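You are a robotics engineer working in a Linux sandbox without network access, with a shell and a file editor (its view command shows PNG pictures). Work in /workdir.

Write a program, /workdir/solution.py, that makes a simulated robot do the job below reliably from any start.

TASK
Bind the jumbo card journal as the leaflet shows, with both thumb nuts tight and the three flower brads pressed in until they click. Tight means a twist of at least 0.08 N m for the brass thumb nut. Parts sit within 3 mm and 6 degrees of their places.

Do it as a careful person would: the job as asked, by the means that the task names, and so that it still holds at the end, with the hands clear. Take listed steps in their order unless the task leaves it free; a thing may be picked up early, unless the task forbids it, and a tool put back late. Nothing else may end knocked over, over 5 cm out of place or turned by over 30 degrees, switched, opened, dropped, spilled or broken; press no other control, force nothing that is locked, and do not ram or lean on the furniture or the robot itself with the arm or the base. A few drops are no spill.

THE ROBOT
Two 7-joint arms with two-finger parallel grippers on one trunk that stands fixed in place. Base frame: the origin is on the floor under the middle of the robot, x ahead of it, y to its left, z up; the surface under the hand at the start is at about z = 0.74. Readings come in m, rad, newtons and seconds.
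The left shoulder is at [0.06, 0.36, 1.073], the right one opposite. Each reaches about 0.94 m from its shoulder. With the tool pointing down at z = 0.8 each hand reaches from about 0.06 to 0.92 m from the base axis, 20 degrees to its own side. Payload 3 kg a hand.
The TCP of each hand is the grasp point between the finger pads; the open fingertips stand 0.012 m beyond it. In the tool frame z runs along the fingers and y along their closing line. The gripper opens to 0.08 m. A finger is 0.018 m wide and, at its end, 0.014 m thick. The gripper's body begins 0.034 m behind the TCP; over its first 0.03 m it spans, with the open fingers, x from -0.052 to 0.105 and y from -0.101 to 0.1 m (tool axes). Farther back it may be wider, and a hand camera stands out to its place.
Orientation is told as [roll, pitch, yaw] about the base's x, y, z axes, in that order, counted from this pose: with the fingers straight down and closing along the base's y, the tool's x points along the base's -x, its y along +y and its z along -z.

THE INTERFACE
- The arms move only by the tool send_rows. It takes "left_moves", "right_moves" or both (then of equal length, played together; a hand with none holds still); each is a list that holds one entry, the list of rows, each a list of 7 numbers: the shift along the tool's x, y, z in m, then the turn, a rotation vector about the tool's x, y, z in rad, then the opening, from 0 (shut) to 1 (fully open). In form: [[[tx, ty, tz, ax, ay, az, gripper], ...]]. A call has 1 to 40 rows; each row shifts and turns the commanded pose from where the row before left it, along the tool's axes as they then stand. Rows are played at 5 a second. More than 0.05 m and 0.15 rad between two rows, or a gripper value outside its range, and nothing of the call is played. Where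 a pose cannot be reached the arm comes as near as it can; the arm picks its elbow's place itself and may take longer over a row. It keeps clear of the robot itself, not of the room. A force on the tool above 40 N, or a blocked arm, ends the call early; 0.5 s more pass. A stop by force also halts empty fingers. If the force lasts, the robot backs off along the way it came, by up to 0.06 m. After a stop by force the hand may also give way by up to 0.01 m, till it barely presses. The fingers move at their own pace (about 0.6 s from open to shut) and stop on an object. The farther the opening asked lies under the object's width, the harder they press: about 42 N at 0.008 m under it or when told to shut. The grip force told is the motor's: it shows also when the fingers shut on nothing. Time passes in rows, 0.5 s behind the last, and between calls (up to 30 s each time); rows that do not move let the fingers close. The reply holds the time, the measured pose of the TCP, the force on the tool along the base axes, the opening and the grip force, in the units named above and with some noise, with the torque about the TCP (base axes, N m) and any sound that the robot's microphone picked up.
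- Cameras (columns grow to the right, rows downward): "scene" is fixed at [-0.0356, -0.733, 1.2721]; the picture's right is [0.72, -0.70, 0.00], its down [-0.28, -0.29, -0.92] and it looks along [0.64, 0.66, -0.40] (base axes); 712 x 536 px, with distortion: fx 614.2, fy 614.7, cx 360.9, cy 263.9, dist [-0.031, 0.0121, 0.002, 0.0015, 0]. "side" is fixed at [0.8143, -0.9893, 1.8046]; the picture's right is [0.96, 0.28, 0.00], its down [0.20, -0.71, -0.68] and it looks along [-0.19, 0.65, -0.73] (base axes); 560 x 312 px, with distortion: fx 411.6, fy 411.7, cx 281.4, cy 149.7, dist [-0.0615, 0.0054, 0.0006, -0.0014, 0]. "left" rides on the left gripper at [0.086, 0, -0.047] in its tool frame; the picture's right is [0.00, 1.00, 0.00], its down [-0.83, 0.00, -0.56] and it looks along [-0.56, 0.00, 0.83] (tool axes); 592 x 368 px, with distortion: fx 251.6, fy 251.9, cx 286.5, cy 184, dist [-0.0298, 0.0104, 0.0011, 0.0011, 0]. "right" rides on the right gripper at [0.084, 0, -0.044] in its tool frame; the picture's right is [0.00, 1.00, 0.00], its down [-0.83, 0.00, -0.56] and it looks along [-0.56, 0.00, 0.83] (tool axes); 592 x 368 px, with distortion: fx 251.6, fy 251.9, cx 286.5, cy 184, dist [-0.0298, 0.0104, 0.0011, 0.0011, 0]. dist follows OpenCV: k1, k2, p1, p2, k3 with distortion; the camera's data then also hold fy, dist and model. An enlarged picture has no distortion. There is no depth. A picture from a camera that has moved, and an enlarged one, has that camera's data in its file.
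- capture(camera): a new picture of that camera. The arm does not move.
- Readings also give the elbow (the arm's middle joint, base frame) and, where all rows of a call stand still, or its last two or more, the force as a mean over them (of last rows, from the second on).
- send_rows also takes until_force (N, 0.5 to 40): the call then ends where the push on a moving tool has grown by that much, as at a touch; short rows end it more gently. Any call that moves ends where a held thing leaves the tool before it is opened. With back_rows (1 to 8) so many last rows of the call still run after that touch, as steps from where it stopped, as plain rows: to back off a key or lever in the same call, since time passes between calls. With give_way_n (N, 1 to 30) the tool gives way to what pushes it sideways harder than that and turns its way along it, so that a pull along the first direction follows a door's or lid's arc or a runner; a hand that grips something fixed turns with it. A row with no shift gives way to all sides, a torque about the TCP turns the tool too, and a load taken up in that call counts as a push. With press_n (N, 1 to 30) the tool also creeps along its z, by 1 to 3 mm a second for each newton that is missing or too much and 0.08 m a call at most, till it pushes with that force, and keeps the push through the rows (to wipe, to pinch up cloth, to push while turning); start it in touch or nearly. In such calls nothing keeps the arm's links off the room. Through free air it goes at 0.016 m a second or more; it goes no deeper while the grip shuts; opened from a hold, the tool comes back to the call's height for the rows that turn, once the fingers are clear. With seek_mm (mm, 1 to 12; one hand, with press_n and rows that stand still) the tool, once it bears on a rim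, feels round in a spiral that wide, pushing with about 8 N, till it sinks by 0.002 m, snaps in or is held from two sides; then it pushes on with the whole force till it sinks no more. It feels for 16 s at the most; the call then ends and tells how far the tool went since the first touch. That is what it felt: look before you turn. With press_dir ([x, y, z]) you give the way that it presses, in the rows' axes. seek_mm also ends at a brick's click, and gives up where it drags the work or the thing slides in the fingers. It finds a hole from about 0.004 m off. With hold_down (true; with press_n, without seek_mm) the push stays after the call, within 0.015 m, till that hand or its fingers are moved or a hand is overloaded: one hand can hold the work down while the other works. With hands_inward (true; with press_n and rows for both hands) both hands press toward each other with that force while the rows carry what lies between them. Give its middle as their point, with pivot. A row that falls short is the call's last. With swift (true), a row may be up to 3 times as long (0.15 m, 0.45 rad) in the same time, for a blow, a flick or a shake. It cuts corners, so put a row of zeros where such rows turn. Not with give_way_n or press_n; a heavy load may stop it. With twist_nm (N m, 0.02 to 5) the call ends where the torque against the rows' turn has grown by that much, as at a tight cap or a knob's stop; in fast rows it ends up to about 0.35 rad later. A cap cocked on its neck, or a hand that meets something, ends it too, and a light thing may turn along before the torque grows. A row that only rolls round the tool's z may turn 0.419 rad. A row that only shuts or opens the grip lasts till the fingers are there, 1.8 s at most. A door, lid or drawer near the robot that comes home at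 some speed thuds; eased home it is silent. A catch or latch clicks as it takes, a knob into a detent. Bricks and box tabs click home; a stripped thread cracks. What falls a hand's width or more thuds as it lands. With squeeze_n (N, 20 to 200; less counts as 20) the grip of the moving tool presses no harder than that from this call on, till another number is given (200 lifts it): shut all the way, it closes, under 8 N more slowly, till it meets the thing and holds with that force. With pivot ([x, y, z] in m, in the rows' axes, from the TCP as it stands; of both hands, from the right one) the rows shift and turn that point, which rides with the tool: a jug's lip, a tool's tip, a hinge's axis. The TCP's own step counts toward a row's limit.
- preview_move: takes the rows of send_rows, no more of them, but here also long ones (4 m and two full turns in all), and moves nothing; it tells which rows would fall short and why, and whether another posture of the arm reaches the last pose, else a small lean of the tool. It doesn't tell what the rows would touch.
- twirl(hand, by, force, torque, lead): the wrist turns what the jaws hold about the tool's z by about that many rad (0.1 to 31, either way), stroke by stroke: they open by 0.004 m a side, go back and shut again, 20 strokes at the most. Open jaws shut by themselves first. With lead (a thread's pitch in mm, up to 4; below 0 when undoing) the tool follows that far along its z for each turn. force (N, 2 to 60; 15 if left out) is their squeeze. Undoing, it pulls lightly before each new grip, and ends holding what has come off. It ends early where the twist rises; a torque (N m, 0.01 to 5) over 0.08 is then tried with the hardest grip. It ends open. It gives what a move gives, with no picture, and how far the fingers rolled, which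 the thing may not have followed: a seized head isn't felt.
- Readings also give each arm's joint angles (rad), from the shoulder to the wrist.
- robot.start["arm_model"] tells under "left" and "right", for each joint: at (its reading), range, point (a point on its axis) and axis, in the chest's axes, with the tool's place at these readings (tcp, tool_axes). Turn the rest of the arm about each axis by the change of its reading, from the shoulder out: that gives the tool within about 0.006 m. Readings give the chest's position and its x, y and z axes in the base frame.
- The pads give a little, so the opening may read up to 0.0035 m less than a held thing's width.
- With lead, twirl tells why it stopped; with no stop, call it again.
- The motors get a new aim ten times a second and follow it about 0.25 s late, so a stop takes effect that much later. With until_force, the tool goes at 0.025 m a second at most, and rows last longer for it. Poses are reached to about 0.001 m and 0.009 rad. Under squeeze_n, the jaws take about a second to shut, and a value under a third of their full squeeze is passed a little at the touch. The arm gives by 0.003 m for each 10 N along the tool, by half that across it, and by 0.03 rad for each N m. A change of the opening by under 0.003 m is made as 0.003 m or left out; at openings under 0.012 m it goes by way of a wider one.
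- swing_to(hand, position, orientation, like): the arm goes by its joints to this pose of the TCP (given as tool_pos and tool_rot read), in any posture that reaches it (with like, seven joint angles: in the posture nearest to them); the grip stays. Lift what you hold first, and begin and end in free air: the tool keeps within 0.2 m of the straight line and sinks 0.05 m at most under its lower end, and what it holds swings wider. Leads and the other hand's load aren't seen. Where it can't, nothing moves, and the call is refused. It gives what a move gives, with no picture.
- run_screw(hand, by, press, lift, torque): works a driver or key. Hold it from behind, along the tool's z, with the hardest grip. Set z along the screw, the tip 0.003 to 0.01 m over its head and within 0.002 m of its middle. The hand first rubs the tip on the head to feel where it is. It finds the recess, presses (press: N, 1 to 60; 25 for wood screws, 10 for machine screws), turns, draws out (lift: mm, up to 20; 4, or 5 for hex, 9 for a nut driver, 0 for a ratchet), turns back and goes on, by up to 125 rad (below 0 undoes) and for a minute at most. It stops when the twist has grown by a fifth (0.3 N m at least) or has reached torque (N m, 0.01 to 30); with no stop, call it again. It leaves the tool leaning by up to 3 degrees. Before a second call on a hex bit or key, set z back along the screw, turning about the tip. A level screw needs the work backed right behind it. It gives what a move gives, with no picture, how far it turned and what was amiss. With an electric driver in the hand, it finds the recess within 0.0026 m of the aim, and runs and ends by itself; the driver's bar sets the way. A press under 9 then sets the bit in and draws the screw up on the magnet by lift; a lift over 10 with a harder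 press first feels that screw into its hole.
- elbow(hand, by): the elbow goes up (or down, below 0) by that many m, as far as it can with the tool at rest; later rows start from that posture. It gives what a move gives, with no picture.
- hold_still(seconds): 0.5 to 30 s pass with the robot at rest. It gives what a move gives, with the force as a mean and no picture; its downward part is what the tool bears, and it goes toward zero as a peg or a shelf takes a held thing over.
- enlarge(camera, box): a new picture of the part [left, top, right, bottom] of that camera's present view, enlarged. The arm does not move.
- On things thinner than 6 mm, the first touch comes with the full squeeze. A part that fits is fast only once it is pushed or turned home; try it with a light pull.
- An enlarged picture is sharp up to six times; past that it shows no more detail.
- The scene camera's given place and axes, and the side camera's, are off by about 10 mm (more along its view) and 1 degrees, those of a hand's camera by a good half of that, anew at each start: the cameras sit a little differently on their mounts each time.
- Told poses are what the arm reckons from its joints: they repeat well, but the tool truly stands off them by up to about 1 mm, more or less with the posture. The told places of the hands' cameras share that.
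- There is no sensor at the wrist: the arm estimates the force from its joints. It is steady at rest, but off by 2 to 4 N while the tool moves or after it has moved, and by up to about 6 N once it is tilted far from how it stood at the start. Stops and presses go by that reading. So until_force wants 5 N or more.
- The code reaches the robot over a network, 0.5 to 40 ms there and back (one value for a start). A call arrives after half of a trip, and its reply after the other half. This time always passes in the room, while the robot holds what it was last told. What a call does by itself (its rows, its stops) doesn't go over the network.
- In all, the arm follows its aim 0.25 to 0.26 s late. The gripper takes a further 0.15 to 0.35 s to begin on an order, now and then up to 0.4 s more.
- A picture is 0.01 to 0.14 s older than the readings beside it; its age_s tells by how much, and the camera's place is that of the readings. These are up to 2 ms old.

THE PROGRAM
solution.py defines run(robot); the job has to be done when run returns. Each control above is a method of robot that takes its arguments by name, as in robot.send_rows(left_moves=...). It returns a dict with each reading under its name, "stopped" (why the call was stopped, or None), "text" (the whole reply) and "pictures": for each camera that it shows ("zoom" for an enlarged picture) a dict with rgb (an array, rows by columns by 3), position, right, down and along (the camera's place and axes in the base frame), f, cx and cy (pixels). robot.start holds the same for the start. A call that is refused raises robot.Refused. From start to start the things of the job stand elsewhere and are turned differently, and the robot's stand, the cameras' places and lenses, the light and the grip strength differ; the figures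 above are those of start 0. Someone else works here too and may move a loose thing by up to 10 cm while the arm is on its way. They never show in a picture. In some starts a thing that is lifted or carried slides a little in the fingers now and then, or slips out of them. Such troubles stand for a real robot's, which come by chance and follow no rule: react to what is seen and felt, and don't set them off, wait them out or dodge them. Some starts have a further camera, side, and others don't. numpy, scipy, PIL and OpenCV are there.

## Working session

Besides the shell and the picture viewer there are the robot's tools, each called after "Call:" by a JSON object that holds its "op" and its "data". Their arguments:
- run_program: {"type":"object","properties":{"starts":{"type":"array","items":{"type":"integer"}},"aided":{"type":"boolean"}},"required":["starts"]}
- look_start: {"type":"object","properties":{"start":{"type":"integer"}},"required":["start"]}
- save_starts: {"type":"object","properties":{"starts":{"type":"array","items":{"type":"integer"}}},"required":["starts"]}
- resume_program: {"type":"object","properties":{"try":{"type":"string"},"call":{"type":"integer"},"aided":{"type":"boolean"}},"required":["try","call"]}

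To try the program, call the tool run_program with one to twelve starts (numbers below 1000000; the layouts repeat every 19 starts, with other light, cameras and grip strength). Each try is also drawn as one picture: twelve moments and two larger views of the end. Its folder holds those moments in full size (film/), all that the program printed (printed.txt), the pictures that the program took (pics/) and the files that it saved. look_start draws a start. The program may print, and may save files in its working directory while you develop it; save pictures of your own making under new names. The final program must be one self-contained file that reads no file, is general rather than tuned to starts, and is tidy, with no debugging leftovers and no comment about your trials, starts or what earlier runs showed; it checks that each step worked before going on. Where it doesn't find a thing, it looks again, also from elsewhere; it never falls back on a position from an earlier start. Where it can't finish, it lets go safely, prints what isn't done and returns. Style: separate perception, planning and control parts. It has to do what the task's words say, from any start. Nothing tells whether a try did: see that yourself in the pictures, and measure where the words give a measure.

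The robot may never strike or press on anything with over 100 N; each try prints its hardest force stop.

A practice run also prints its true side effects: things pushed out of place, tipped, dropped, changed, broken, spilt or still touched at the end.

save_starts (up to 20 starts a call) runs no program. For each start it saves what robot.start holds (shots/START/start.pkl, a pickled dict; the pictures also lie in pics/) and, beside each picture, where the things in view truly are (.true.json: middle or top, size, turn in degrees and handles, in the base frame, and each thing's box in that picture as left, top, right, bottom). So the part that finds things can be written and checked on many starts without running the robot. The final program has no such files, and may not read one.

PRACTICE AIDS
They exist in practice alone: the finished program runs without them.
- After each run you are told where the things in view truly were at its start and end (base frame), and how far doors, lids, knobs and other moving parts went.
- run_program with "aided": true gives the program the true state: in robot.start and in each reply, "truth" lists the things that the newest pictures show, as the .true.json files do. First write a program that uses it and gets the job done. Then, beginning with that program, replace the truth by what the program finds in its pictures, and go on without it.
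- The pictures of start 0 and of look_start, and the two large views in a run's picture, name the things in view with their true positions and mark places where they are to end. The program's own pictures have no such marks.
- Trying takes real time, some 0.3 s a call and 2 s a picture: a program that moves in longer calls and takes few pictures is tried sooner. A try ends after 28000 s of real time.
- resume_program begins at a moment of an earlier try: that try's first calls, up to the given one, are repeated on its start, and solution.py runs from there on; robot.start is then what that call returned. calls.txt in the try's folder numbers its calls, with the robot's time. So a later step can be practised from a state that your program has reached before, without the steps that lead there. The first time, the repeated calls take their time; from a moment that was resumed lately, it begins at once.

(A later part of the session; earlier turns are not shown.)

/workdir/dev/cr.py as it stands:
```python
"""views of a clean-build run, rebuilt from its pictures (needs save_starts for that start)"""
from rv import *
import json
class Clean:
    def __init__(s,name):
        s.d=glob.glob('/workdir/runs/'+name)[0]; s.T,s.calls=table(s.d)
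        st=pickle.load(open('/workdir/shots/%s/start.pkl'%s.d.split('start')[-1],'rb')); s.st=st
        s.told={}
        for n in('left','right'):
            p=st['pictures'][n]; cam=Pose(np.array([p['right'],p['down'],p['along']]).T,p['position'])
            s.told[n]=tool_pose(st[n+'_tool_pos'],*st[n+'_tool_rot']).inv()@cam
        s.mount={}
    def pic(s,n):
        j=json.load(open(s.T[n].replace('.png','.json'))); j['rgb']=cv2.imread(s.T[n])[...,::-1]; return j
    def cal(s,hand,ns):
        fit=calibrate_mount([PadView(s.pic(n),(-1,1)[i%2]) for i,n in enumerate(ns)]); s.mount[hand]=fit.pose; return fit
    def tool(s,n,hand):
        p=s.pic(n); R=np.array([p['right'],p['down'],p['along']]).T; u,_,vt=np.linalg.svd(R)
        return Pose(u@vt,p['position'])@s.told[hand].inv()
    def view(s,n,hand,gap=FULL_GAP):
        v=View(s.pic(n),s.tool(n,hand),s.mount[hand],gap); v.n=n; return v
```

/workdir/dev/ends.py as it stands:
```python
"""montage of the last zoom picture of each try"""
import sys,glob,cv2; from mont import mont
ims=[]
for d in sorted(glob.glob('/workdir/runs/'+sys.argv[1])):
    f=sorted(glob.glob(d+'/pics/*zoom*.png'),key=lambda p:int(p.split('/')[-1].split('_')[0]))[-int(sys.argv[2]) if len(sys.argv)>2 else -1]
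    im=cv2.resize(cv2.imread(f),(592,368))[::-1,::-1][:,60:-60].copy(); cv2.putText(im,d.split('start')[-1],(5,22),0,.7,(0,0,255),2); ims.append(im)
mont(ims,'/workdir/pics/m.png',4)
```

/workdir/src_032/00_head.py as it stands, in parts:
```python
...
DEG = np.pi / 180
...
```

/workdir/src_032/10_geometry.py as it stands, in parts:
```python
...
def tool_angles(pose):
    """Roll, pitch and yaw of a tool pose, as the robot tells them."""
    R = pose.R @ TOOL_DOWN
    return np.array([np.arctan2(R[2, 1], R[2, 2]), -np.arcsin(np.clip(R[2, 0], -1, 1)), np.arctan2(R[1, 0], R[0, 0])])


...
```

Call:
{"op": "run_program", "data": {"starts": [258,259,260,261,262,263,264,265,266,267,268,269]}}

```text
start 258: the program ran to its end; ended at 1688 s after 1264 calls; force stops 1, the hardest at 78 N; side effects: none; picture: runs/032_start258/film.png
truly, at the start (base frame, m): brown spacer bead middle [0.608, -0.12, 0.754], turned -80.0 degrees; brown spacer bead middle [0.454, -0.261, 0.744], turned -110.0 degrees; green fern page middle [0.593, 0.115, 0.755], turned -90.0 degrees; white spacer bead middle [0.803, -0.058, 0.754], turned 80.0 degrees; white spacer bead middle [0.474, 0.079, 0.744], turned 95.0 degrees; pink aster page middle [0.707, 0.338, 0.755], turned 172.0 degrees; brown spacer bead middle [0.825, -0.385, 0.744], turned 36.0 degrees; brown spacer bead middle [0.422, -0.135, 0.744], turned 86.0 degrees; yellow daisy page middle [0.498, 0.272, 0.754], turned 144.0 degrees; white spacer bead middle [0.754, -0.004, 0.754], turned 171.0 degrees; white spacer bead middle [0.518, 0.01, 0.754], turned -115.0 degrees; blue finch page middle [0.746, 0.172, 0.755], turned 177.0 degrees; brown spacer bead middle [0.579, 0.004, 0.754], turned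 95.0 degrees; brown spacer bead middle [0.381, -0.246, 0.744], turned -74.0 degrees; front cover middle [0.737, -0.18, 0.764], turned -90.0 degrees; brass thumb nut middle [0.712, -0.359, 0.757], turned 93.0 degrees
truly, at the end (base frame, m): brown spacer bead middle [0.701, 0.013, 0.757], turned -39.0 degrees; green fern page middle [0.665, -0.029, 0.767], turned -90.0 degrees; white spacer bead middle [0.629, 0.013, 0.788], turned 79.0 degrees; white spacer bead middle [0.629, 0.014, 0.767], turned 139.0 degrees; pink aster page middle [0.665, -0.029, 0.777], turned -90.0 degrees; brown spacer bead middle [0.63, 0.014, 0.799], turned 55.0 degrees; yellow daisy page middle [0.665, -0.029, 0.787], turned -90.0 degrees; white spacer bead middle [0.701, 0.013, 0.788], turned 104.0 degrees; white spacer bead middle [0.701, 0.014, 0.767], turned -174.0 degrees; blue finch page middle [0.665, -0.028, 0.798], turned -90.0 degrees; brown spacer bead middle [0.701, 0.014, 0.799], turned 124.0 degrees; front cover middle [0.666, -0.029, 0.809], turned -91.0 degrees; brass thumb nut middle [0.629, 0.013, 0.814], turned 85.0 degrees; brass thumb nut middle [0.701, 0.013, 0.814], turned -84.0 degrees; flower brad middle [0.625, -0.014, 0.806], turned 78.0 degrees; flower brad middle [0.624, -0.039, 0.806], turned 61.0 degrees
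brown bead: it slipped out of the fingers.
brown bead: it slipped out of the fingers.
brown bead: it no longer lies where it was seen.
brad: it cannot be fitted as it is held.
The journal is bound: both nuts are tight and the three brads have clicked.

start 259: the program ran to its end; ended at 1281 s after 1022 calls; force stops 0; side effects: none; picture: runs/032_start259/film.png
truly, at the start (base frame, m): brown spacer bead middle [0.685, -0.03, 0.754], turned -90.0 degrees; brown spacer bead middle [0.469, -0.058, 0.744], turned 161.0 degrees; green fern page middle [0.566, 0.17, 0.755], turned 85.0 degrees; white spacer bead middle [0.67, -0.069, 0.754], turned 85.0 degrees; white spacer bead middle [0.592, 0.089, 0.754], turned 79.0 degrees; pink aster page middle [0.842, 0.385, 0.755], turned -72.0 degrees; brown spacer bead middle [0.805, -0.165, 0.754], turned -100.0 degrees; brown spacer bead middle [0.572, -0.09, 0.754], turned -180.0 degrees; yellow daisy page middle [0.597, 0.358, 0.755], turned 110.0 degrees; white spacer bead middle [0.806, 0.066, 0.754], turned 65.0 degrees; white spacer bead middle [0.646, 0.262, 0.754], turned -96.0 degrees; blue finch page middle [0.787, 0.215, 0.755], turned -90.0 degrees; brown spacer bead middle [0.652, -0.32, 0.744], turned 21.0 degrees; brown spacer bead middle [0.465, 0.042, 0.744], turned 151.0 degrees; front cover middle [0.787, -0.08, 0.764], turned -90.0 degrees; brass thumb nut middle [0.863, -0.264, 0.757], turned -57.0 degrees
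truly, at the end (base frame, m): brown spacer bead middle [0.752, 0.112, 0.757], turned -55.0 degrees; brown spacer bead middle [0.679, 0.113, 0.778], turned -146.0 degrees; green fern page middle [0.715, 0.07, 0.767], turned -90.0 degrees; white spacer bead middle [0.752, 0.113, 0.788], turned 145.0 degrees; white spacer bead middle [0.752, 0.113, 0.767], turned 155.0 degrees; pink aster page middle [0.716, 0.07, 0.777], turned -90.0 degrees; brown spacer bead middle [0.752, 0.112, 0.799], turned -117.0 degrees; brown spacer bead middle [0.752, 0.112, 0.778], turned -119.0 degrees; yellow daisy page middle [0.716, 0.07, 0.787], turned -90.0 degrees; white spacer bead middle [0.68, 0.112, 0.788], turned 88.0 degrees; white spacer bead middle [0.68, 0.112, 0.767], turned -67.0 degrees; blue finch page middle [0.716, 0.07, 0.798], turned -90.0 degrees; brown spacer bead middle [0.68, 0.112, 0.799], turned -13.0 degrees; brown spacer bead middle [0.679, 0.112, 0.757], turned -140.0 degrees; front cover middle [0.715, 0.071, 0.809], turned -90.0 degrees; brass thumb nut middle [0.752, 0.112, 0.814], turned -56.0 degrees
The journal is bound: both nuts are tight and the three brads have clicked.

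start 260: the program ran to its end; ended at 1668 s after 1391 calls; force stops 0; side effects: none; picture: runs/032_start260/film.png
truly, at the start (base frame, m): brown spacer bead middle [0.809, 0.029, 0.754], turned 12.0 degrees; brown spacer bead middle [0.582, -0.218, 0.754], turned 5.0 degrees; green fern page middle [0.593, 0.165, 0.755], turned -90.0 degrees; white spacer bead middle [0.615, -0.172, 0.754], turned 85.0 degrees; white spacer bead middle [0.557, 0.035, 0.754], turned 157.0 degrees; pink aster page middle [0.73, 0.357, 0.755], turned 89.0 degrees; brown spacer bead middle [0.655, -0.303, 0.754], turned 26.0 degrees; brown spacer bead middle [0.47, 0.04, 0.744], turned -52.0 degrees; yellow daisy page middle [0.593, 0.3, 0.755], turned -90.0 degrees; white spacer bead middle [0.788, -0.013, 0.754], turned 57.0 degrees; white spacer bead middle [0.502, 0.17, 0.744], turned -82.0 degrees; blue finch page middle [0.737, 0.165, 0.755], turned -90.0 degrees; brown spacer bead middle [0.453, -0.231, 0.744], turned 20.0 degrees; brown spacer bead middle [0.373, -0.111, 0.744], turned 103.0 degrees; front cover middle [0.737, -0.13, 0.764], turned -90.0 degrees; brass thumb nut middle [0.789, -0.29, 0.757], turned 8.0 degrees
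truly, at the end (base frame, m): brown spacer bead middle [0.63, 0.063, 0.799], turned 174.0 degrees; brown spacer bead middle [0.63, 0.063, 0.757], turned -20.0 degrees; green fern page middle [0.666, 0.02, 0.767], turned -90.0 degrees; white spacer bead middle [0.702, 0.063, 0.788], turned 55.0 degrees; white spacer bead middle [0.702, 0.063, 0.767], turned 111.0 degrees; pink aster page middle [0.666, 0.021, 0.777], turned -89.0 degrees; brown spacer bead middle [0.701, 0.062, 0.757], turned 7.0 degrees; yellow daisy page middle [0.667, 0.02, 0.787], turned -89.0 degrees; white spacer bead middle [0.63, 0.063, 0.788], turned 130.0 degrees; white spacer bead middle [0.63, 0.063, 0.767], turned -112.0 degrees; blue finch page middle [0.667, 0.021, 0.798], turned -90.0 degrees; brown spacer bead middle [0.702, 0.063, 0.799], turned -9.0 degrees; brown spacer bead middle [0.63, 0.063, 0.778], turned -165.0 degrees; front cover middle [0.665, 0.021, 0.809], turned -90.0 degrees; brass thumb nut middle [0.701, 0.063, 0.814], turned 9.0 degrees; brass thumb nut middle [0.629, 0.063, 0.814], turned -137.0 degrees
green page: it slipped out of the fingers.
front cover: it slipped out of the fingers.
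brad: it slipped out of the fingers.
brad: it no longer lies where it was seen.
The journal is bound: both nuts are tight and the three brads have clicked.

start 261: the program ran to its end; ended at 1342 s after 1039 calls; force stops 0; side effects: none; picture: runs/032_start261/film.png
truly, at the start (base frame, m): brown spacer bead middle [0.863, -0.064, 0.754], turned 115.0 degrees; brown spacer bead middle [0.512, -0.034, 0.744], turned -78.0 degrees; green fern page middle [0.643, 0.115, 0.755], turned -90.0 degrees; white spacer bead middle [0.837, -0.012, 0.754], turned 2.0 degrees; white spacer bead middle [0.466, -0.217, 0.744], turned -148.0 degrees; pink aster page middle [0.856, 0.321, 0.755], turned -85.0 degrees; brown spacer bead middle [0.788, -0.324, 0.754], turned -173.0 degrees; brown spacer bead middle [0.61, -0.223, 0.754], turned 104.0 degrees; yellow daisy page middle [0.55, 0.289, 0.754], turned -55.0 degrees; white spacer bead middle [0.818, -0.043, 0.754], turned -176.0 degrees; white spacer bead middle [0.511, -0.087, 0.744], turned 28.0 degrees; blue finch page middle [0.787, 0.115, 0.755], turned -90.0 degrees; brown spacer bead middle [0.521, -0.175, 0.744], turned 149.0 degrees; brown spacer bead middle [0.388, -0.152, 0.744], turned 38.0 degrees; front cover middle [0.787, -0.18, 0.764], turned -90.0 degrees; brass thumb nut middle [0.695, -0.398, 0.757], turned -108.0 degrees
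truly, at the end (base frame, m): brown spacer bead middle [0.68, 0.012, 0.799], turned 23.0 degrees; brown spacer bead middle [0.752, 0.013, 0.757], turned -18.0 degrees; green fern page middle [0.716, -0.03, 0.767], turned -90.0 degrees; white spacer bead middle [0.679, 0.013, 0.767], turned -101.0 degrees; white spacer bead middle [0.68, 0.013, 0.788], turned -68.0 degrees; pink aster page middle [0.716, -0.029, 0.777], turned -90.0 degrees; brown spacer bead middle [0.751, 0.013, 0.799], turned -173.0 degrees; yellow daisy page middle [0.716, -0.029, 0.787], turned -90.0 degrees; white spacer bead middle [0.752, 0.013, 0.788], turned -132.0 degrees; white spacer bead middle [0.752, 0.013, 0.767], turned 103.0 degrees; blue finch page middle [0.717, -0.029, 0.798], turned -89.0 degrees; brown spacer bead middle [0.679, 0.013, 0.757], turned -141.0 degrees; brown spacer bead middle [0.68, 0.013, 0.778], turned 113.0 degrees; front cover middle [0.715, -0.029, 0.809], turned -90.0 degrees; brass thumb nut middle [0.679, 0.013, 0.814], turned -126.0 degrees; brass thumb nut middle [0.751, 0.013, 0.814], turned 52.0 degrees
The journal is bound: both nuts are tight and the three brads have clicked.

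start 262: the program ran to its end; ended at 1321 s after 1114 calls; force stops 0; side effects: none; picture: runs/032_start262/film.png
truly, at the start (base frame, m): brown spacer bead middle [0.735, -0.03, 0.754], turned -90.0 degrees; brown spacer bead middle [0.623, -0.329, 0.744], turned -43.0 degrees; green fern page middle [0.693, 0.215, 0.755], turned -90.0 degrees; white spacer bead middle [0.735, -0.114, 0.754], turned -90.0 degrees; white spacer bead middle [0.691, -0.21, 0.754], turned 22.0 degrees; pink aster page middle [0.923, 0.386, 0.754], turned -19.0 degrees; brown spacer bead middle [0.899, -0.2, 0.754], turned -48.0 degrees; brown spacer bead middle [0.579, 0.095, 0.744], turned -69.0 degrees; yellow daisy page middle [0.682, 0.407, 0.755], turned -4.0 degrees; white spacer bead middle [0.892, 0.137, 0.754], turned -101.0 degrees; white spacer bead middle [0.527, -0.002, 0.744], turned -164.0 degrees; blue finch page middle [0.837, 0.215, 0.755], turned -90.0 degrees; brown spacer bead middle [0.576, -0.02, 0.744], turned 138.0 degrees; brown spacer bead middle [0.452, -0.113, 0.744], turned 36.0 degrees; front cover middle [0.837, -0.08, 0.764], turned -90.0 degrees; brass thumb nut middle [0.846, -0.171, 0.757], turned 163.0 degrees
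truly, at the end (base frame, m): brown spacer bead middle [0.801, 0.113, 0.757], turned -39.0 degrees; brown spacer bead middle [0.801, 0.113, 0.799], turned 8.0 degrees; green fern page middle [0.764, 0.071, 0.767], turned -90.0 degrees; white spacer bead middle [0.801, 0.113, 0.788], turned -62.0 degrees; white spacer bead middle [0.729, 0.113, 0.788], turned 7.0 degrees; pink aster page middle [0.765, 0.071, 0.777], turned -90.0 degrees; brown spacer bead middle [0.729, 0.113, 0.799], turned -20.0 degrees; brown spacer bead middle [0.729, 0.113, 0.757], turned -25.0 degrees; yellow daisy page middle [0.764, 0.071, 0.787], turned -90.0 degrees; white spacer bead middle [0.801, 0.113, 0.767], turned -39.0 degrees; white spacer bead middle [0.729, 0.113, 0.767], turned -119.0 degrees; blue finch page middle [0.765, 0.071, 0.798], turned -90.0 degrees; brown spacer bead middle [0.801, 0.113, 0.778], turned -163.0 degrees; brown spacer bead middle [0.729, 0.113, 0.778], turned 112.0 degrees; front cover middle [0.765, 0.071, 0.809], turned -90.0 degrees; brass thumb nut middle [0.801, 0.113, 0.814], turned -112.0 degrees
pink page: it slipped out of the fingers.
The journal is bound: both nuts are tight and the three brads have clicked.

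start 263: the program ran to its end; ended at 1341 s after 1110 calls; force stops 0; side effects: none; picture: runs/032_start263/film.png
truly, at the start (base frame, m): brown spacer bead middle [0.821, 0.19, 0.754], turned -41.0 degrees; brown spacer bead middle [0.499, 0.125, 0.744], turned 88.0 degrees; green fern page middle [0.557, 0.292, 0.754], turned 18.0 degrees; white spacer bead middle [0.685, -0.064, 0.754], turned -90.0 degrees; white spacer bead middle [0.554, 0.041, 0.747], turned 92.0 degrees; pink aster page middle [0.847, 0.457, 0.755], turned 16.0 degrees; brown spacer bead middle [0.86, -0.244, 0.754], turned -166.0 degrees; brown spacer bead middle [0.554, 0.184, 0.747], turned 88.0 degrees; yellow daisy page middle [0.637, 0.486, 0.755], turned 7.0 degrees; white spacer bead middle [0.861, 0.09, 0.754], turned 157.0 degrees; white spacer bead middle [0.518, -0.012, 0.744], turned -85.0 degrees; blue finch page middle [0.787, 0.265, 0.755], turned -90.0 degrees; brown spacer bead middle [0.635, -0.261, 0.744], turned -49.0 degrees; brown spacer bead middle [0.624, 0.168, 0.754], turned 63.0 degrees; front cover middle [0.787, -0.03, 0.764], turned -90.0 degrees; brass thumb nut middle [0.806, -0.164, 0.757], turned 141.0 degrees
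truly, at the end (base frame, m): brown spacer bead middle [0.752, 0.162, 0.757], turned -27.0 degrees; brown spacer bead middle [0.68, 0.163, 0.757], turned 142.0 degrees; green fern page middle [0.716, 0.12, 0.767], turned -90.0 degrees; white spacer bead middle [0.752, 0.162, 0.767], turned -35.0 degrees; white spacer bead middle [0.68, 0.162, 0.788], turned -31.0 degrees; pink aster page middle [0.715, 0.12, 0.777], turned -90.0 degrees; brown spacer bead middle [0.752, 0.162, 0.799], turned -157.0 degrees; brown spacer bead middle [0.68, 0.163, 0.799], turned 34.0 degrees; yellow daisy page middle [0.716, 0.12, 0.787], turned -90.0 degrees; white spacer bead middle [0.752, 0.162, 0.788], turned -68.0 degrees; white spacer bead middle [0.68, 0.163, 0.767], turned -26.0 degrees; blue finch page middle [0.716, 0.12, 0.798], turned -90.0 degrees; brown spacer bead middle [0.752, 0.162, 0.778], turned 77.0 degrees; front cover middle [0.715, 0.12, 0.809], turned -90.0 degrees; brass thumb nut middle [0.752, 0.162, 0.814], turned -175.0 degrees; brass thumb nut middle [0.68, 0.163, 0.814], turned -115.0 degrees
brown bead: the fingers met something beside it.
The journal is bound: both nuts are tight and the three brads have clicked.

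start 264: the program ran to its end; ended at 1266 s after 974 calls; force stops 0; side effects: none; picture: runs/032_start264/film.png
truly, at the start (base frame, m): brown spacer bead middle [0.802, 0.022, 0.754], turned 3.0 degrees; brown spacer bead middle [0.529, 0.033, 0.754], turned 163.0 degrees; green fern page middle [0.543, 0.213, 0.755], turned -84.0 degrees; white spacer bead middle [0.632, -0.067, 0.754], turned 149.0 degrees; white spacer bead middle [0.603, -0.276, 0.754], turned 133.0 degrees; pink aster page middle [0.746, 0.322, 0.755], turned 171.0 degrees; brown spacer bead middle [0.673, -0.212, 0.754], turned -36.0 degrees; brown spacer bead middle [0.475, 0.024, 0.744], turned -130.0 degrees; yellow daisy page middle [0.524, 0.369, 0.755], turned 46.0 degrees; white spacer bead middle [0.763, -0.02, 0.754], turned 65.0 degrees; white spacer bead middle [0.517, -0.105, 0.754], turned 176.0 degrees; blue finch page middle [0.737, 0.165, 0.755], turned -90.0 degrees; brown spacer bead middle [0.579, -0.232, 0.754], turned 35.0 degrees; brown spacer bead middle [0.452, -0.016, 0.744], turned 79.0 degrees; front cover middle [0.737, -0.13, 0.764], turned -90.0 degrees; brass thumb nut middle [0.631, -0.208, 0.757], turned -1.0 degrees
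truly, at the end (base frame, m): brown spacer bead middle [0.63, 0.064, 0.799], turned 170.0 degrees; brown spacer bead middle [0.702, 0.062, 0.757], turned 174.0 degrees; green fern page middle [0.666, 0.02, 0.767], turned -90.0 degrees; white spacer bead middle [0.701, 0.063, 0.767], turned 118.0 degrees; white spacer bead middle [0.701, 0.063, 0.788], turned 117.0 degrees; pink aster page middle [0.665, 0.021, 0.777], turned -90.0 degrees; brown spacer bead middle [0.629, 0.063, 0.778], turned -35.0 degrees; yellow daisy page middle [0.666, 0.021, 0.787], turned -90.0 degrees; white spacer bead middle [0.629, 0.063, 0.788], turned 95.0 degrees; white spacer bead middle [0.629, 0.063, 0.767], turned -108.0 degrees; blue finch page middle [0.665, 0.021, 0.798], turned -90.0 degrees; brown spacer bead middle [0.702, 0.064, 0.799], turned 51.0 degrees; brown spacer bead middle [0.702, 0.063, 0.778], turned 128.0 degrees; front cover middle [0.666, 0.021, 0.809], turned -90.0 degrees; brass thumb nut middle [0.701, 0.063, 0.814], turned -15.0 degrees; brass thumb nut middle [0.629, 0.063, 0.814], turned 112.0 degrees
The journal is bound: both nuts are tight and the three brads have clicked.

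start 265: the program ran to its end; ended at 1368 s after 1079 calls; force stops 0; side effects: none; picture: runs/032_start265/film.png
truly, at the start (base frame, m): brown spacer bead middle [0.839, -0.104, 0.754], turned -83.0 degrees; brown spacer bead middle [0.603, -0.217, 0.754], turned -3.0 degrees; green fern page middle [0.643, 0.115, 0.755], turned -90.0 degrees; white spacer bead middle [0.81, -0.041, 0.754], turned -38.0 degrees; white spacer bead middle [0.599, -0.043, 0.754], turned -48.0 degrees; pink aster page middle [0.823, 0.282, 0.755], turned -164.0 degrees; brown spacer bead middle [0.824, -0.373, 0.754], turned 53.0 degrees; brown spacer bead middle [0.555, 0.183, 0.744], turned 125.0 degrees; yellow daisy page middle [0.59, 0.314, 0.755], turned -90.0 degrees; white spacer bead middle [0.702, -0.202, 0.754], turned -2.0 degrees; white spacer bead middle [0.457, -0.168, 0.744], turned -125.0 degrees; blue finch page middle [0.787, 0.115, 0.755], turned -90.0 degrees; brown spacer bead middle [0.627, -0.28, 0.754], turned -104.0 degrees; brown spacer bead middle [0.516, -0.185, 0.744], turned -63.0 degrees; front cover middle [0.787, -0.18, 0.764], turned -90.0 degrees; brass thumb nut middle [0.706, -0.275, 0.757], turned 172.0 degrees
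truly, at the end (base frame, m): brown spacer bead middle [0.751, 0.013, 0.778], turned -21.0 degrees; brown spacer bead middle [0.679, 0.014, 0.757], turned -41.0 degrees; green fern page middle [0.716, -0.029, 0.767], turned -90.0 degrees; white spacer bead middle [0.679, 0.014, 0.767], turned -11.0 degrees; white spacer bead middle [0.751, 0.013, 0.767], turned 10.0 degrees; pink aster page middle [0.716, -0.029, 0.777], turned -90.0 degrees; brown spacer bead middle [0.679, 0.013, 0.799], turned 38.0 degrees; brown spacer bead middle [0.751, 0.013, 0.757], turned -86.0 degrees; yellow daisy page middle [0.716, -0.029, 0.787], turned -90.0 degrees; white spacer bead middle [0.751, 0.012, 0.788], turned 8.0 degrees; white spacer bead middle [0.679, 0.013, 0.788], turned -65.0 degrees; blue finch page middle [0.715, -0.029, 0.798], turned -90.0 degrees; brown spacer bead middle [0.751, 0.013, 0.799], turned -104.0 degrees; brown spacer bead middle [0.679, 0.014, 0.778], turned -5.0 degrees; front cover middle [0.714, -0.029, 0.809], turned -90.0 degrees; brass thumb nut middle [0.751, 0.013, 0.814], turned 128.0 degrees
brown bead: the fingers met something beside it.
The journal is bound: both nuts are tight and the three brads have clicked.

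start 266: the program ran to its end; ended at 1358 s after 1129 calls; force stops 0; side effects: none; picture: runs/032_start266/film.png
truly, at the start (base frame, m): brown spacer bead middle [0.685, -0.13, 0.754], turned -90.0 degrees; brown spacer bead middle [0.57, -0.091, 0.754], turned -130.0 degrees; green fern page middle [0.549, 0.11, 0.753], turned -78.0 degrees; white spacer bead middle [0.685, -0.214, 0.754], turned -90.0 degrees; white spacer bead middle [0.605, -0.029, 0.754], turned -178.0 degrees; pink aster page middle [0.787, 0.25, 0.755], turned -90.0 degrees; brown spacer bead middle [0.871, -0.413, 0.744], turned 63.0 degrees; brown spacer bead middle [0.523, -0.102, 0.744], turned 71.0 degrees; yellow daisy page middle [0.572, 0.282, 0.755], turned 83.0 degrees; white spacer bead middle [0.685, -0.172, 0.754], turned -90.0 degrees; white spacer bead middle [0.467, -0.058, 0.744], turned -45.0 degrees; blue finch page middle [0.787, 0.115, 0.755], turned -90.0 degrees; brown spacer bead middle [0.464, -0.167, 0.744], turned 93.0 degrees; brown spacer bead middle [0.487, -0.24, 0.744], turned 51.0 degrees; front cover middle [0.787, -0.18, 0.764], turned -90.0 degrees; brass thumb nut middle [0.813, -0.364, 0.757], turned 95.0 degrees
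truly, at the end (base frame, m): brown spacer bead middle [0.751, 0.013, 0.757], turned -127.0 degrees; brown spacer bead middle [0.679, 0.013, 0.757], turned -84.0 degrees; green fern page middle [0.716, -0.029, 0.767], turned -90.0 degrees; white spacer bead middle [0.751, 0.013, 0.788], turned -130.0 degrees; white spacer bead middle [0.751, 0.014, 0.767], turned -117.0 degrees; pink aster page middle [0.716, -0.029, 0.777], turned -90.0 degrees; brown spacer bead middle [0.68, 0.014, 0.799], turned 95.0 degrees; brown spacer bead middle [0.751, 0.013, 0.778], turned 113.0 degrees; yellow daisy page middle [0.716, -0.029, 0.787], turned -90.0 degrees; white spacer bead middle [0.679, 0.013, 0.767], turned -137.0 degrees; white spacer bead middle [0.68, 0.013, 0.788], turned 16.0 degrees; blue finch page middle [0.716, -0.029, 0.798], turned -90.0 degrees; brown spacer bead middle [0.679, 0.013, 0.778], turned 153.0 degrees; brown spacer bead middle [0.752, 0.014, 0.799], turned 7.0 degrees; front cover middle [0.717, -0.029, 0.809], turned -90.0 degrees; brass thumb nut middle [0.752, 0.013, 0.814], turned 96.0 degrees
brad: the fingers met something beside it.
The journal is bound: both nuts are tight and the three brads have clicked.

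start 267: the program ran to its end; ended at 1323 s after 1128 calls; force stops 0; side effects: none; picture: runs/032_start267/film.png
truly, at the start (base frame, m): brown spacer bead middle [0.748, -0.236, 0.754], turned 104.0 degrees; brown spacer bead middle [0.602, -0.236, 0.744], turned -122.0 degrees; green fern page middle [0.612, 0.035, 0.755], turned 174.0 degrees; white spacer bead middle [0.716, -0.267, 0.754], turned -15.0 degrees; white spacer bead middle [0.616, -0.172, 0.754], turned -163.0 degrees; pink aster page middle [0.832, 0.244, 0.755], turned 12.0 degrees; brown spacer bead middle [0.77, -0.438, 0.754], turned 116.0 degrees; brown spacer bead middle [0.477, -0.198, 0.744], turned 144.0 degrees; yellow daisy page middle [0.638, 0.211, 0.755], turned -130.0 degrees; white spacer bead middle [0.725, 0.003, 0.754], turned -82.0 degrees; white spacer bead middle [0.567, -0.403, 0.744], turned 168.0 degrees; blue finch page middle [0.837, 0.065, 0.755], turned -90.0 degrees; brown spacer bead middle [0.521, -0.032, 0.744], turned -17.0 degrees; brown spacer bead middle [0.675, -0.117, 0.754], turned -157.0 degrees; front cover middle [0.837, -0.23, 0.764], turned -90.0 degrees; brass thumb nut middle [0.723, -0.462, 0.75], turned -1.0 degrees
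truly, at the end (base frame, m): brown spacer bead middle [0.729, -0.037, 0.757], turned 96.0 degrees; brown spacer bead middle [0.729, -0.037, 0.778], turned -145.0 degrees; green fern page middle [0.765, -0.08, 0.767], turned -90.0 degrees; white spacer bead middle [0.801, -0.037, 0.788], turned -60.0 degrees; white spacer bead middle [0.729, -0.037, 0.767], turned 166.0 degrees; pink aster page middle [0.766, -0.08, 0.777], turned -90.0 degrees; brown spacer bead middle [0.73, -0.036, 0.799], turned 115.0 degrees; brown spacer bead middle [0.801, -0.037, 0.799], turned 99.0 degrees; yellow daisy page middle [0.766, -0.08, 0.787], turned -90.0 degrees; white spacer bead middle [0.801, -0.038, 0.767], turned -157.0 degrees; blue finch page middle [0.765, -0.079, 0.798], turned -90.0 degrees; brown spacer bead middle [0.801, -0.038, 0.778], turned -82.0 degrees; brown spacer bead middle [0.801, -0.038, 0.757], turned -142.0 degrees; front cover middle [0.766, -0.079, 0.809], turned -91.0 degrees; brass thumb nut middle [0.729, -0.037, 0.814], turned -130.0 degrees; brass thumb nut middle [0.801, -0.037, 0.814], turned -172.0 degrees
brown bead: it no longer lies where it was seen.
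The journal is bound: both nuts are tight and the three brads have clicked.

start 268: the program ran to its end; ended at 1420 s after 1163 calls; force stops 0; side effects: none; picture: runs/032_start268/film.png
truly, at the start (base frame, m): brown spacer bead middle [0.857, -0.034, 0.754], turned -53.0 degrees; brown spacer bead middle [0.513, -0.396, 0.744], turned 79.0 degrees; green fern page middle [0.478, -0.175, 0.745], turned -152.0 degrees; white spacer bead middle [0.685, -0.264, 0.754], turned -90.0 degrees; white spacer bead middle [0.658, -0.407, 0.754], turned -8.0 degrees; pink aster page middle [0.801, 0.228, 0.755], turned -104.0 degrees; brown spacer bead middle [0.684, -0.356, 0.754], turned -73.0 degrees; brown spacer bead middle [0.552, -0.402, 0.744], turned 140.0 degrees; yellow daisy page middle [0.613, 0.219, 0.755], turned -157.0 degrees; white spacer bead middle [0.828, -0.088, 0.754], turned -33.0 degrees; white spacer bead middle [0.521, 0.095, 0.744], turned 110.0 degrees; blue finch page middle [0.794, 0.082, 0.755], turned -179.0 degrees; brown spacer bead middle [0.61, -0.298, 0.754], turned 169.0 degrees; brown spacer bead middle [0.606, -0.056, 0.754], turned 96.0 degrees; front cover middle [0.787, -0.23, 0.764], turned -90.0 degrees; brass thumb nut middle [0.818, -0.419, 0.757], turned -9.0 degrees
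truly, at the end (base frame, m): brown spacer bead middle [0.752, -0.037, 0.778], turned 109.0 degrees; brown spacer bead middle [0.68, -0.037, 0.799], turned 63.0 degrees; green fern page middle [0.716, -0.08, 0.767], turned -90.0 degrees; white spacer bead middle [0.751, -0.037, 0.767], turned -105.0 degrees; white spacer bead middle [0.679, -0.037, 0.788], turned -23.0 degrees; pink aster page middle [0.715, -0.08, 0.777], turned -90.0 degrees; brown spacer bead middle [0.679, -0.037, 0.778], turned -84.0 degrees; brown spacer bead middle [0.752, -0.037, 0.799], turned 170.0 degrees; yellow daisy page middle [0.715, -0.08, 0.787], turned -90.0 degrees; white spacer bead middle [0.68, -0.037, 0.767], turned -81.0 degrees; blue finch page middle [0.715, -0.079, 0.798], turned -90.0 degrees; brown spacer bead middle [0.68, -0.037, 0.757], turned 139.0 degrees; brown spacer bead middle [0.752, -0.037, 0.757], turned 65.0 degrees; front cover middle [0.715, -0.08, 0.809], turned -90.0 degrees; brass thumb nut middle [0.679, -0.037, 0.814], turned -24.0 degrees; brass thumb nut middle [0.751, -0.037, 0.814], turned 96.0 degrees
The journal is bound: both nuts are tight and the three brads have clicked.

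start 269: the program ran to its end; ended at 1264 s after 1028 calls; force stops 0; side effects: none; picture: runs/032_start269/film.png
truly, at the start (base frame, m): brown spacer bead middle [0.681, 0.1, 0.754], turned 103.0 degrees; brown spacer bead middle [0.527, -0.1, 0.744], turned -166.0 degrees; green fern page middle [0.558, 0.155, 0.754], turned 15.0 degrees; white spacer bead middle [0.805, -0.093, 0.754], turned 94.0 degrees; white spacer bead middle [0.395, -0.337, 0.744], turned 141.0 degrees; pink aster page middle [0.873, 0.321, 0.754], turned -146.0 degrees; brown spacer bead middle [0.702, -0.334, 0.754], turned 176.0 degrees; brown spacer bead middle [0.493, -0.012, 0.744], turned -180.0 degrees; yellow daisy page middle [0.609, 0.327, 0.755], turned 26.0 degrees; white spacer bead middle [0.881, -0.083, 0.744], turned -154.0 degrees; white spacer bead middle [0.627, -0.184, 0.754], turned 85.0 degrees; blue finch page middle [0.787, 0.115, 0.755], turned -90.0 degrees; brown spacer bead middle [0.451, -0.352, 0.744], turned -21.0 degrees; brown spacer bead middle [0.424, -0.073, 0.744], turned -2.0 degrees; front cover middle [0.787, -0.18, 0.764], turned -90.0 degrees; brass thumb nut middle [0.819, -0.357, 0.757], turned -21.0 degrees
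truly, at the end (base frame, m): brown spacer bead middle [0.751, 0.013, 0.757], turned 148.0 degrees; brown spacer bead middle [0.751, 0.013, 0.778], turned -99.0 degrees; green fern page middle [0.714, -0.029, 0.767], turned -90.0 degrees; white spacer bead middle [0.75, 0.013, 0.767], turned 108.0 degrees; pink aster page middle [0.715, -0.029, 0.777], turned -90.0 degrees; brown spacer bead middle [0.679, 0.013, 0.757], turned -119.0 degrees; yellow daisy page middle [0.715, -0.029, 0.787], turned -90.0 degrees; white spacer bead middle [0.679, 0.014, 0.788], turned 125.0 degrees; white spacer bead middle [0.679, 0.014, 0.767], turned 69.0 degrees; blue finch page middle [0.715, -0.028, 0.798], turned -90.0 degrees; brown spacer bead middle [0.679, 0.013, 0.778], turned 79.0 degrees; front cover middle [0.714, -0.028, 0.809], turned -90.0 degrees; brass thumb nut middle [0.75, 0.013, 0.814], turned -82.0 degrees; brass thumb nut middle [0.678, 0.013, 0.814], turned -7.0 degrees; flower brad middle [0.673, -0.064, 0.806], turned 5.0 degrees; flower brad middle [0.673, -0.014, 0.806], turned -88.0 degrees
The journal is bound: both nuts are tight and the three brads have clicked.
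```

```bash
cd /workdir
grep -v "send_rows$\|enlarge$" runs/032_start258/calls.txt | head -30; tail -3 runs/032_start258/calls.txt; cat dev/pic.py | head -40; dev/py dev/ends.py '032*' 3
```

```text
1 0.1 s capture
2 0.1 s capture
1036 1304.6 s twirl
1087 1460.5 s twirl
1096 1495.1 s twirl
1262 1683.9 s enlarge
1263 1687.7 s send_rows
1264 1688.5 s send_rows
"""usage: pic.py RUNDIR call [call ...] [-c cols] [-s scale]: montage of the pictures taken at those calls -> pics/m.png"""
import sys,glob,argparse,cv2,os
sys.path.insert(0,'/workdir/dev'); from mont import mont
def table(run):
    calls=[int(l.split()[0]) for l in open(run+'/calls.txt') if l.split() and l.split()[0].isdigit() and l.split()[-1] in('enlarge','capture')]
    pics=sorted((f for f in glob.glob(run+'/pics/*.png') if not os.path.basename(f).startswith('000_')),key=lambda f:int(os.path.basename(f).split('_')[0]))
    return dict(zip(calls[::-1],pics[::-1])),calls
if __name__=='__main__':
    a=argparse.ArgumentParser();a.add_argument('run');a.add_argument('calls',nargs='+');a.add_argument('-c',type=int,default=3);a.add_argument('-s',type=float,default=0.75);a.add_argument('-b',type=int,default=0)
    a=a.parse_args(); run=glob.glob('/workdir/runs/'+a.run)[0]; T,calls=table(run); ims=[]; want=[]
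    for c in a.calls:
        if '-' in c: lo,hi=map(int,c.split('-')); want+=[k for k in calls if lo+a.b<=k<=hi+a.b]
        else: want.append(int(c)+a.b)
    for c in want:
        im=cv2.resize(cv2.imread(T[c])[::-1,::-1],(592,368)); im=cv2.resize(im,None,fx=a.s,fy=a.s,interpolation=cv2.INTER_AREA); cv2.putText(im,str(c-a.b),(3,14),0,0.5,(0,255,255),1); ims.append(im)
    mont(ims,'/workdir/pics/m.png',a.c)
```

Call:
{"op": "save_starts", "data": {"starts": [258]}}

```text
shots/258: start.pkl, pics/000_scene.true.json, pics/000_right.true.json, pics/000_left.true.json, pics/000_side.true.json
```

View /workdir/pics/m.png

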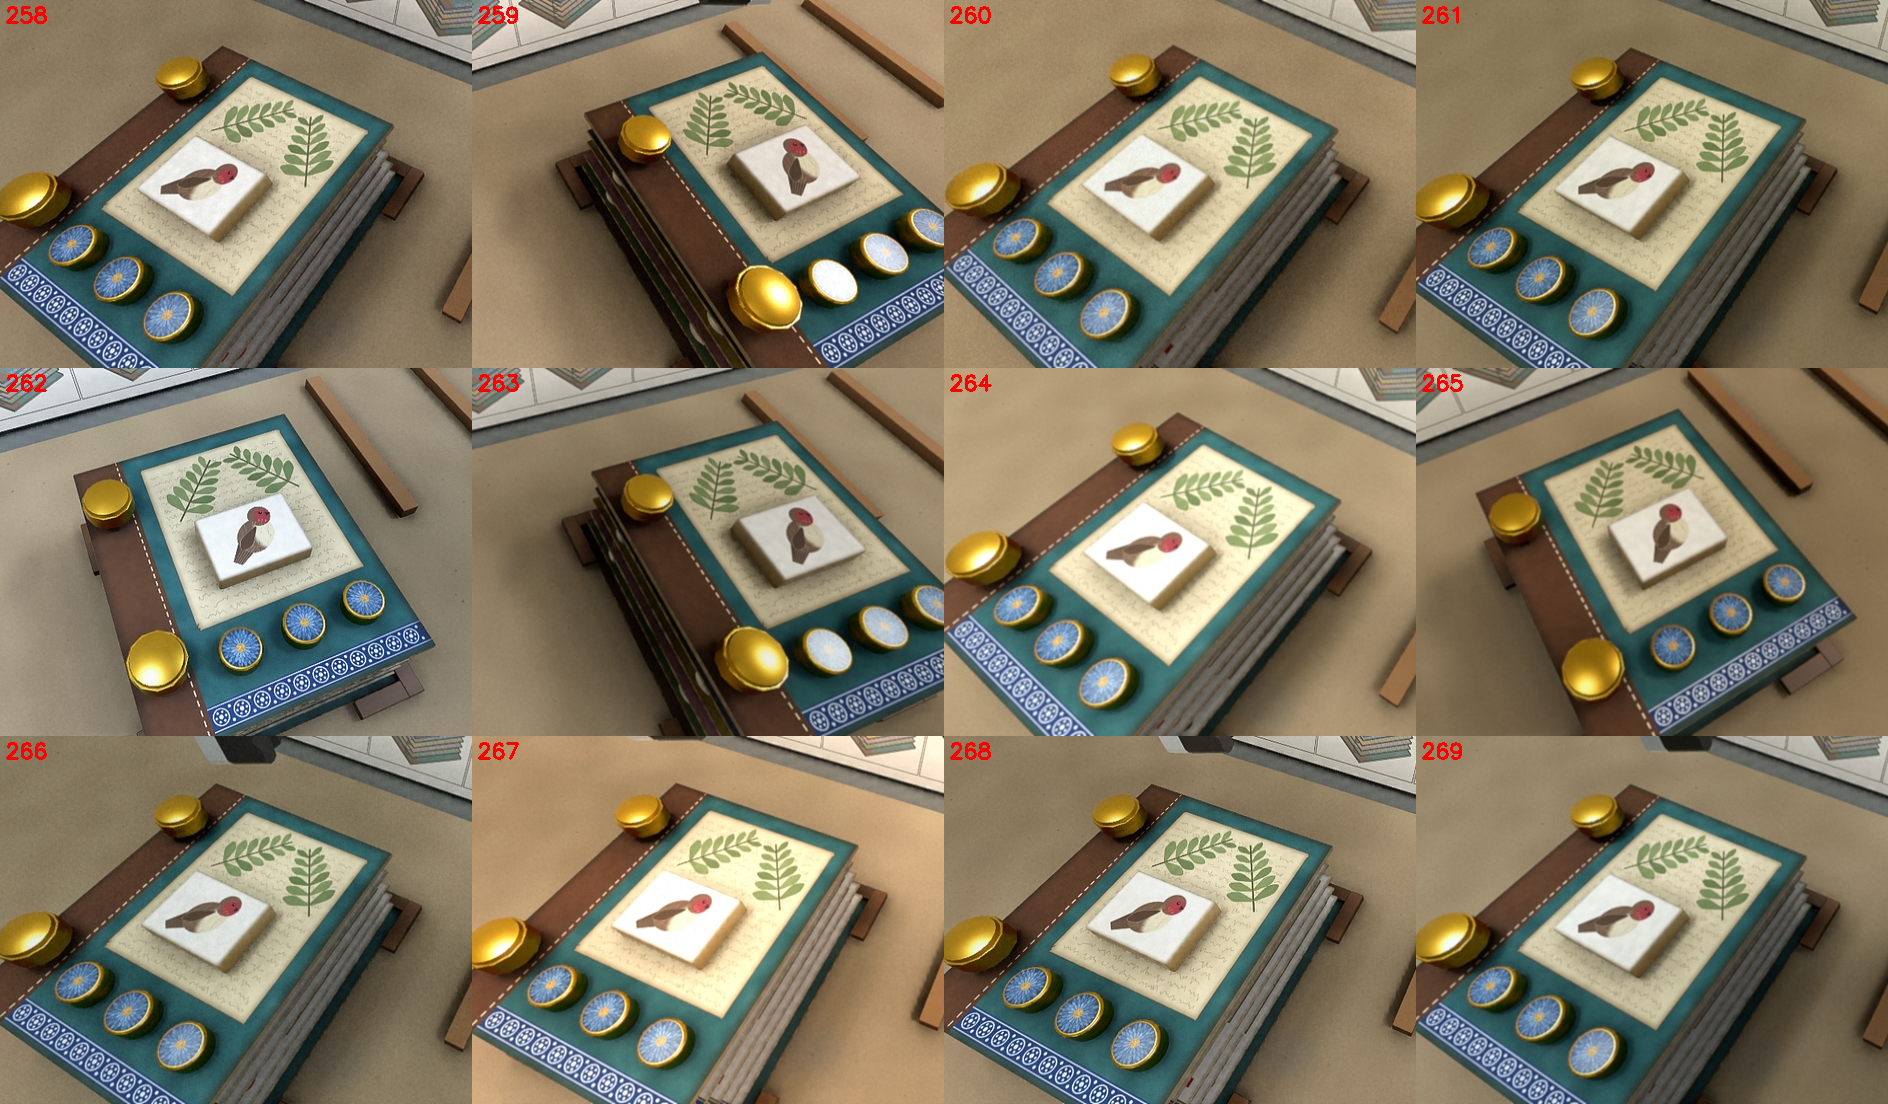

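```bash
cd /workdir && cat > dev/e_line.py <<'E'
from cr import *
c=Clean(sys.argv[1]); lo,hi=int(sys.argv[2]),int(sys.argv[3])
rows=[l.split() for l in open(c.d+'/calls.txt') if l.split() and l.split()[0].isdigit()]
t0=0; line=''
for r in rows:
    n,t,k=int(r[0]),float(r[1]),r[3]
    if lo<=n<=hi:
        if k=='enlarge':
            if line:
                ps={h:c.tool(n,h) for h in('left','right')}; p=ps['right']
                print(line,'|',n,(p.t*1e3).round(0).astype(int),(tool_angles(p)/DEG).round().astype(int)); line=''
        else: line+=(f'{n}:' if not line else '')+f' {t-t0:.1f}'+('T' if k=='twirl' else '')
    t0=t
E
dev/py dev/e_line.py 032_start258 985 1264; ls runs/032_start258/film
```

```text
985: 0.8 1.3 1.4 | 988 [665 -38 850] [0 0 1]
989: 2.2 0.7 | 991 [702  13 855] [ 0  0 30]
992: 1.4 0.7 | 994 [750 -11 854] [ 0  0 30]
995: 1.5 0.8 | 997 [706  67 854] [ 0  0 30]
998: 3.5 0.7 | 1000 [ 666 -298  793] [ 0  0 60]
1001: 2.3 1.5 1.6 3.1 0.8 | 1006 [701  13 850] [ 0  0 30]
1007: 1.6 | 1008 [701  13 834] [ 0  0 30]
1009: 4.2 0.7 1.4 1.3 | 1013 [701  13 850] [ 1  1 30]
1014: 5.6 0.8 0.7 | 1017 [699  15 857] [   0    0 -159]
1018: 1.8 6.5 6.7 6.4 6.5 6.7 0.8 0.7 | 1026 [700  15 826] [   0    0 -159]
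1027: 0.8 6.7 6.5 6.7 6.4 0.7 0.7 | 1034 [700  14 824] [   0    0 -159]
1035: 3.2 30.0T 1.2 | 1038 [703  13 821] [ 0  0 71]
1039: 2.8 0.7 | 1041 [678 -11 855] [ 0  0 30]
1042: 1.4 0.7 0.8 | 1045 [630  13 855] [ 0  0 30]
1046: 1.4 0.7 | 1048 [633  67 854] [ 0  0 30]
1049: 3.9 0.8 | 1051 [ 712 -359  793] [ 0  0 45]
1052: 2.4 1.3 1.5 3.4 0.7 | 1057 [630  13 850] [ 0  0 30]
1058: 1.5 | 1059 [629  13 833] [ 0  1 30]
1060: 4.1 0.8 1.3 1.3 | 1064 [629  12 850] [ 0  1 30]
1065: 5.8 0.7 0.8 | 1068 [628  14 857] [   0    0 -156]
1069: 1.8 6.1 6.7 6.8 6.5 6.7 0.8 0.7 | 1077 [627  15 827] [   0    0 -156]
1078: 0.9 6.6 6.5 6.7 6.4 0.7 0.8 | 1085 [627  15 824] [   0    0 -156]
1086: 3.1 47.7T 1.2 | 1089 [627  13 823] [  0   0 -69]
1090: 8.4 6.6 0.7 0.7 | 1094 [627  15 823] [   0    0 -156]
1095: 2.9 14.0T 1.3 | 1098 [628  15 822] [  0   0 151]
1099: 5.1 0.7 | 1101 [614  38 854] [ 0  0 45]
1102: 1.4 0.7 | 1104 [625 -15 854] [ 0  0 45]
1105: 1.6 0.8 | 1107 [678 -25 854] [ 0  0 45]
1108: 3.0 0.7 | 1110 [487 -23 785] [ 0  0 90]
1111: 2.1 1.6 1.5 2.3 0.8 0.7 | 1117 [625 -15 849] [ 0  0 45]
1118: 1.6 | 1119 [625 -15 826] [ 0  0 45]
1120: 4.2 | 1121 [624 -15 819] [ 0  0 45]
1122: 3.4 1.9 0.7 | 1125 [625 -16 850] [ 0  0 45]
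1126: 1.5 2.3 0.7 0.8 2.4 1.3 2.0 0.7 1.4 0.7 | 1136 [512 -44 841] [ 0  0 43]
1137: 1.7 0.8 | 1139 [433 100 858] [ 0  0 43]
1140: 1.6 0.7 0.7 | 1143 [417 -21 827] [ 0  0 43]
1144: 2.5 0.8 0.7 | 1147 [614  37 854] [ 0  0 45]
1148: 1.4 0.7 | 1150 [625 -15 855] [ 0  0 45]
1151: 1.3 0.8 | 1153 [678 -26 855] [ 0  0 45]
1154: 3.0 0.7 | 1156 [435  -6 786] [ 1  0 90]
1157: 2.4 1.5 1.6 2.3 0.8 | 1162 [625 -16 850] [ 0  0 45]
1163: 1.6 | 1164 [624 -16 826] [ 1  0 45]
1165: 4.2 | 1166 [624 -15 820] [ 1  0 45]
1167: 0.8 1.3 1.3 | 1170 [624 -16 850] [ 0  0 45]
1171: 1.3 0.7 2.1 1.6 2.1 0.7 | 1177 [624 -40 856] [ 0  0 45]
1178: 1.3 0.7 0.8 | 1181 [614  13 855] [ 0  0 45]
1182: 1.6 0.7 | 1184 [678 -50 855] [ 0  0 45]
1185: 3.1 0.7 0.7 | 1188 [452 -69 786] [ 0  0 90]
1189: 2.1 1.6 1.5 2.4 0.7 | 1194 [625 -40 850] [ 0  0 45]
1195: 3.0 | 1196 [624 -39 825] [-1 12 45]
1197: 1.5 | 1198 [622 -42 828] [-1  7 45]
1199: 4.2 | 1200 [621 -42 821] [ 0  6 45]
1201: 0.8 1.1 1.3 | 1204 [622 -42 850] [ 0  6 45]
1205: 2.7 0.7 | 1207 [ 682 -100  902] [ 0  0 30]
1208: 1.8 0.7 | 1210 [639  58 920] [ 0  0 30]
1211: 1.5 0.7 0.8 | 1214 [594 -55 888] [ 0  0 30]
1215: 4.5 0.7 0.7 2.5 1.6 2.2 0.7 0.7 | 1223 [626 -66 854] [ 0  0 60]
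1224: 1.3 0.8 | 1226 [602 -17 855] [ 0  0 60]
1227: 1.5 0.8 0.7 | 1230 [679 -62 855] [ 0  0 60]
1231: 2.8 0.8 | 1233 [ 468 -356  786] [ 0  0 45]
1234: 2.2 1.5 1.5 2.6 0.7 | 1239 [625 -65 849] [ 0  0 60]
1240: 1.5 | 1241 [624 -64 827] [-1  0 60]
1242: 4.1 | 1243 [625 -63 819] [-1  0 60]
1244: 0.7 1.4 1.3 | 1247 [625 -64 850] [ 0  0 60]
1248: 1.2 0.8 2.1 0.7 1.6 2.0 0.7 | 1255 [ 718 -116  926] [ 0  0 29]
1256: 1.9 0.8 | 1258 [668  83 949] [ 0  0 29]
1259: 1.7 0.8 0.7 | 1262 [619 -53 942] [  0 -17  29]
00_0s.png
01_52s.png
02_98s.png
03_140s.png
04_232s.png
05_357s.png
06_559s.png
07_750s.png
08_928s.png
09_1096s.png
10_1380s.png
11_1688s.png
```

```bash
cd /workdir; python3 dev/pic.py 032_start258 1117-1125 1194-1214 1223 -c 4 -s 0.8
```

```text
(no output)
```

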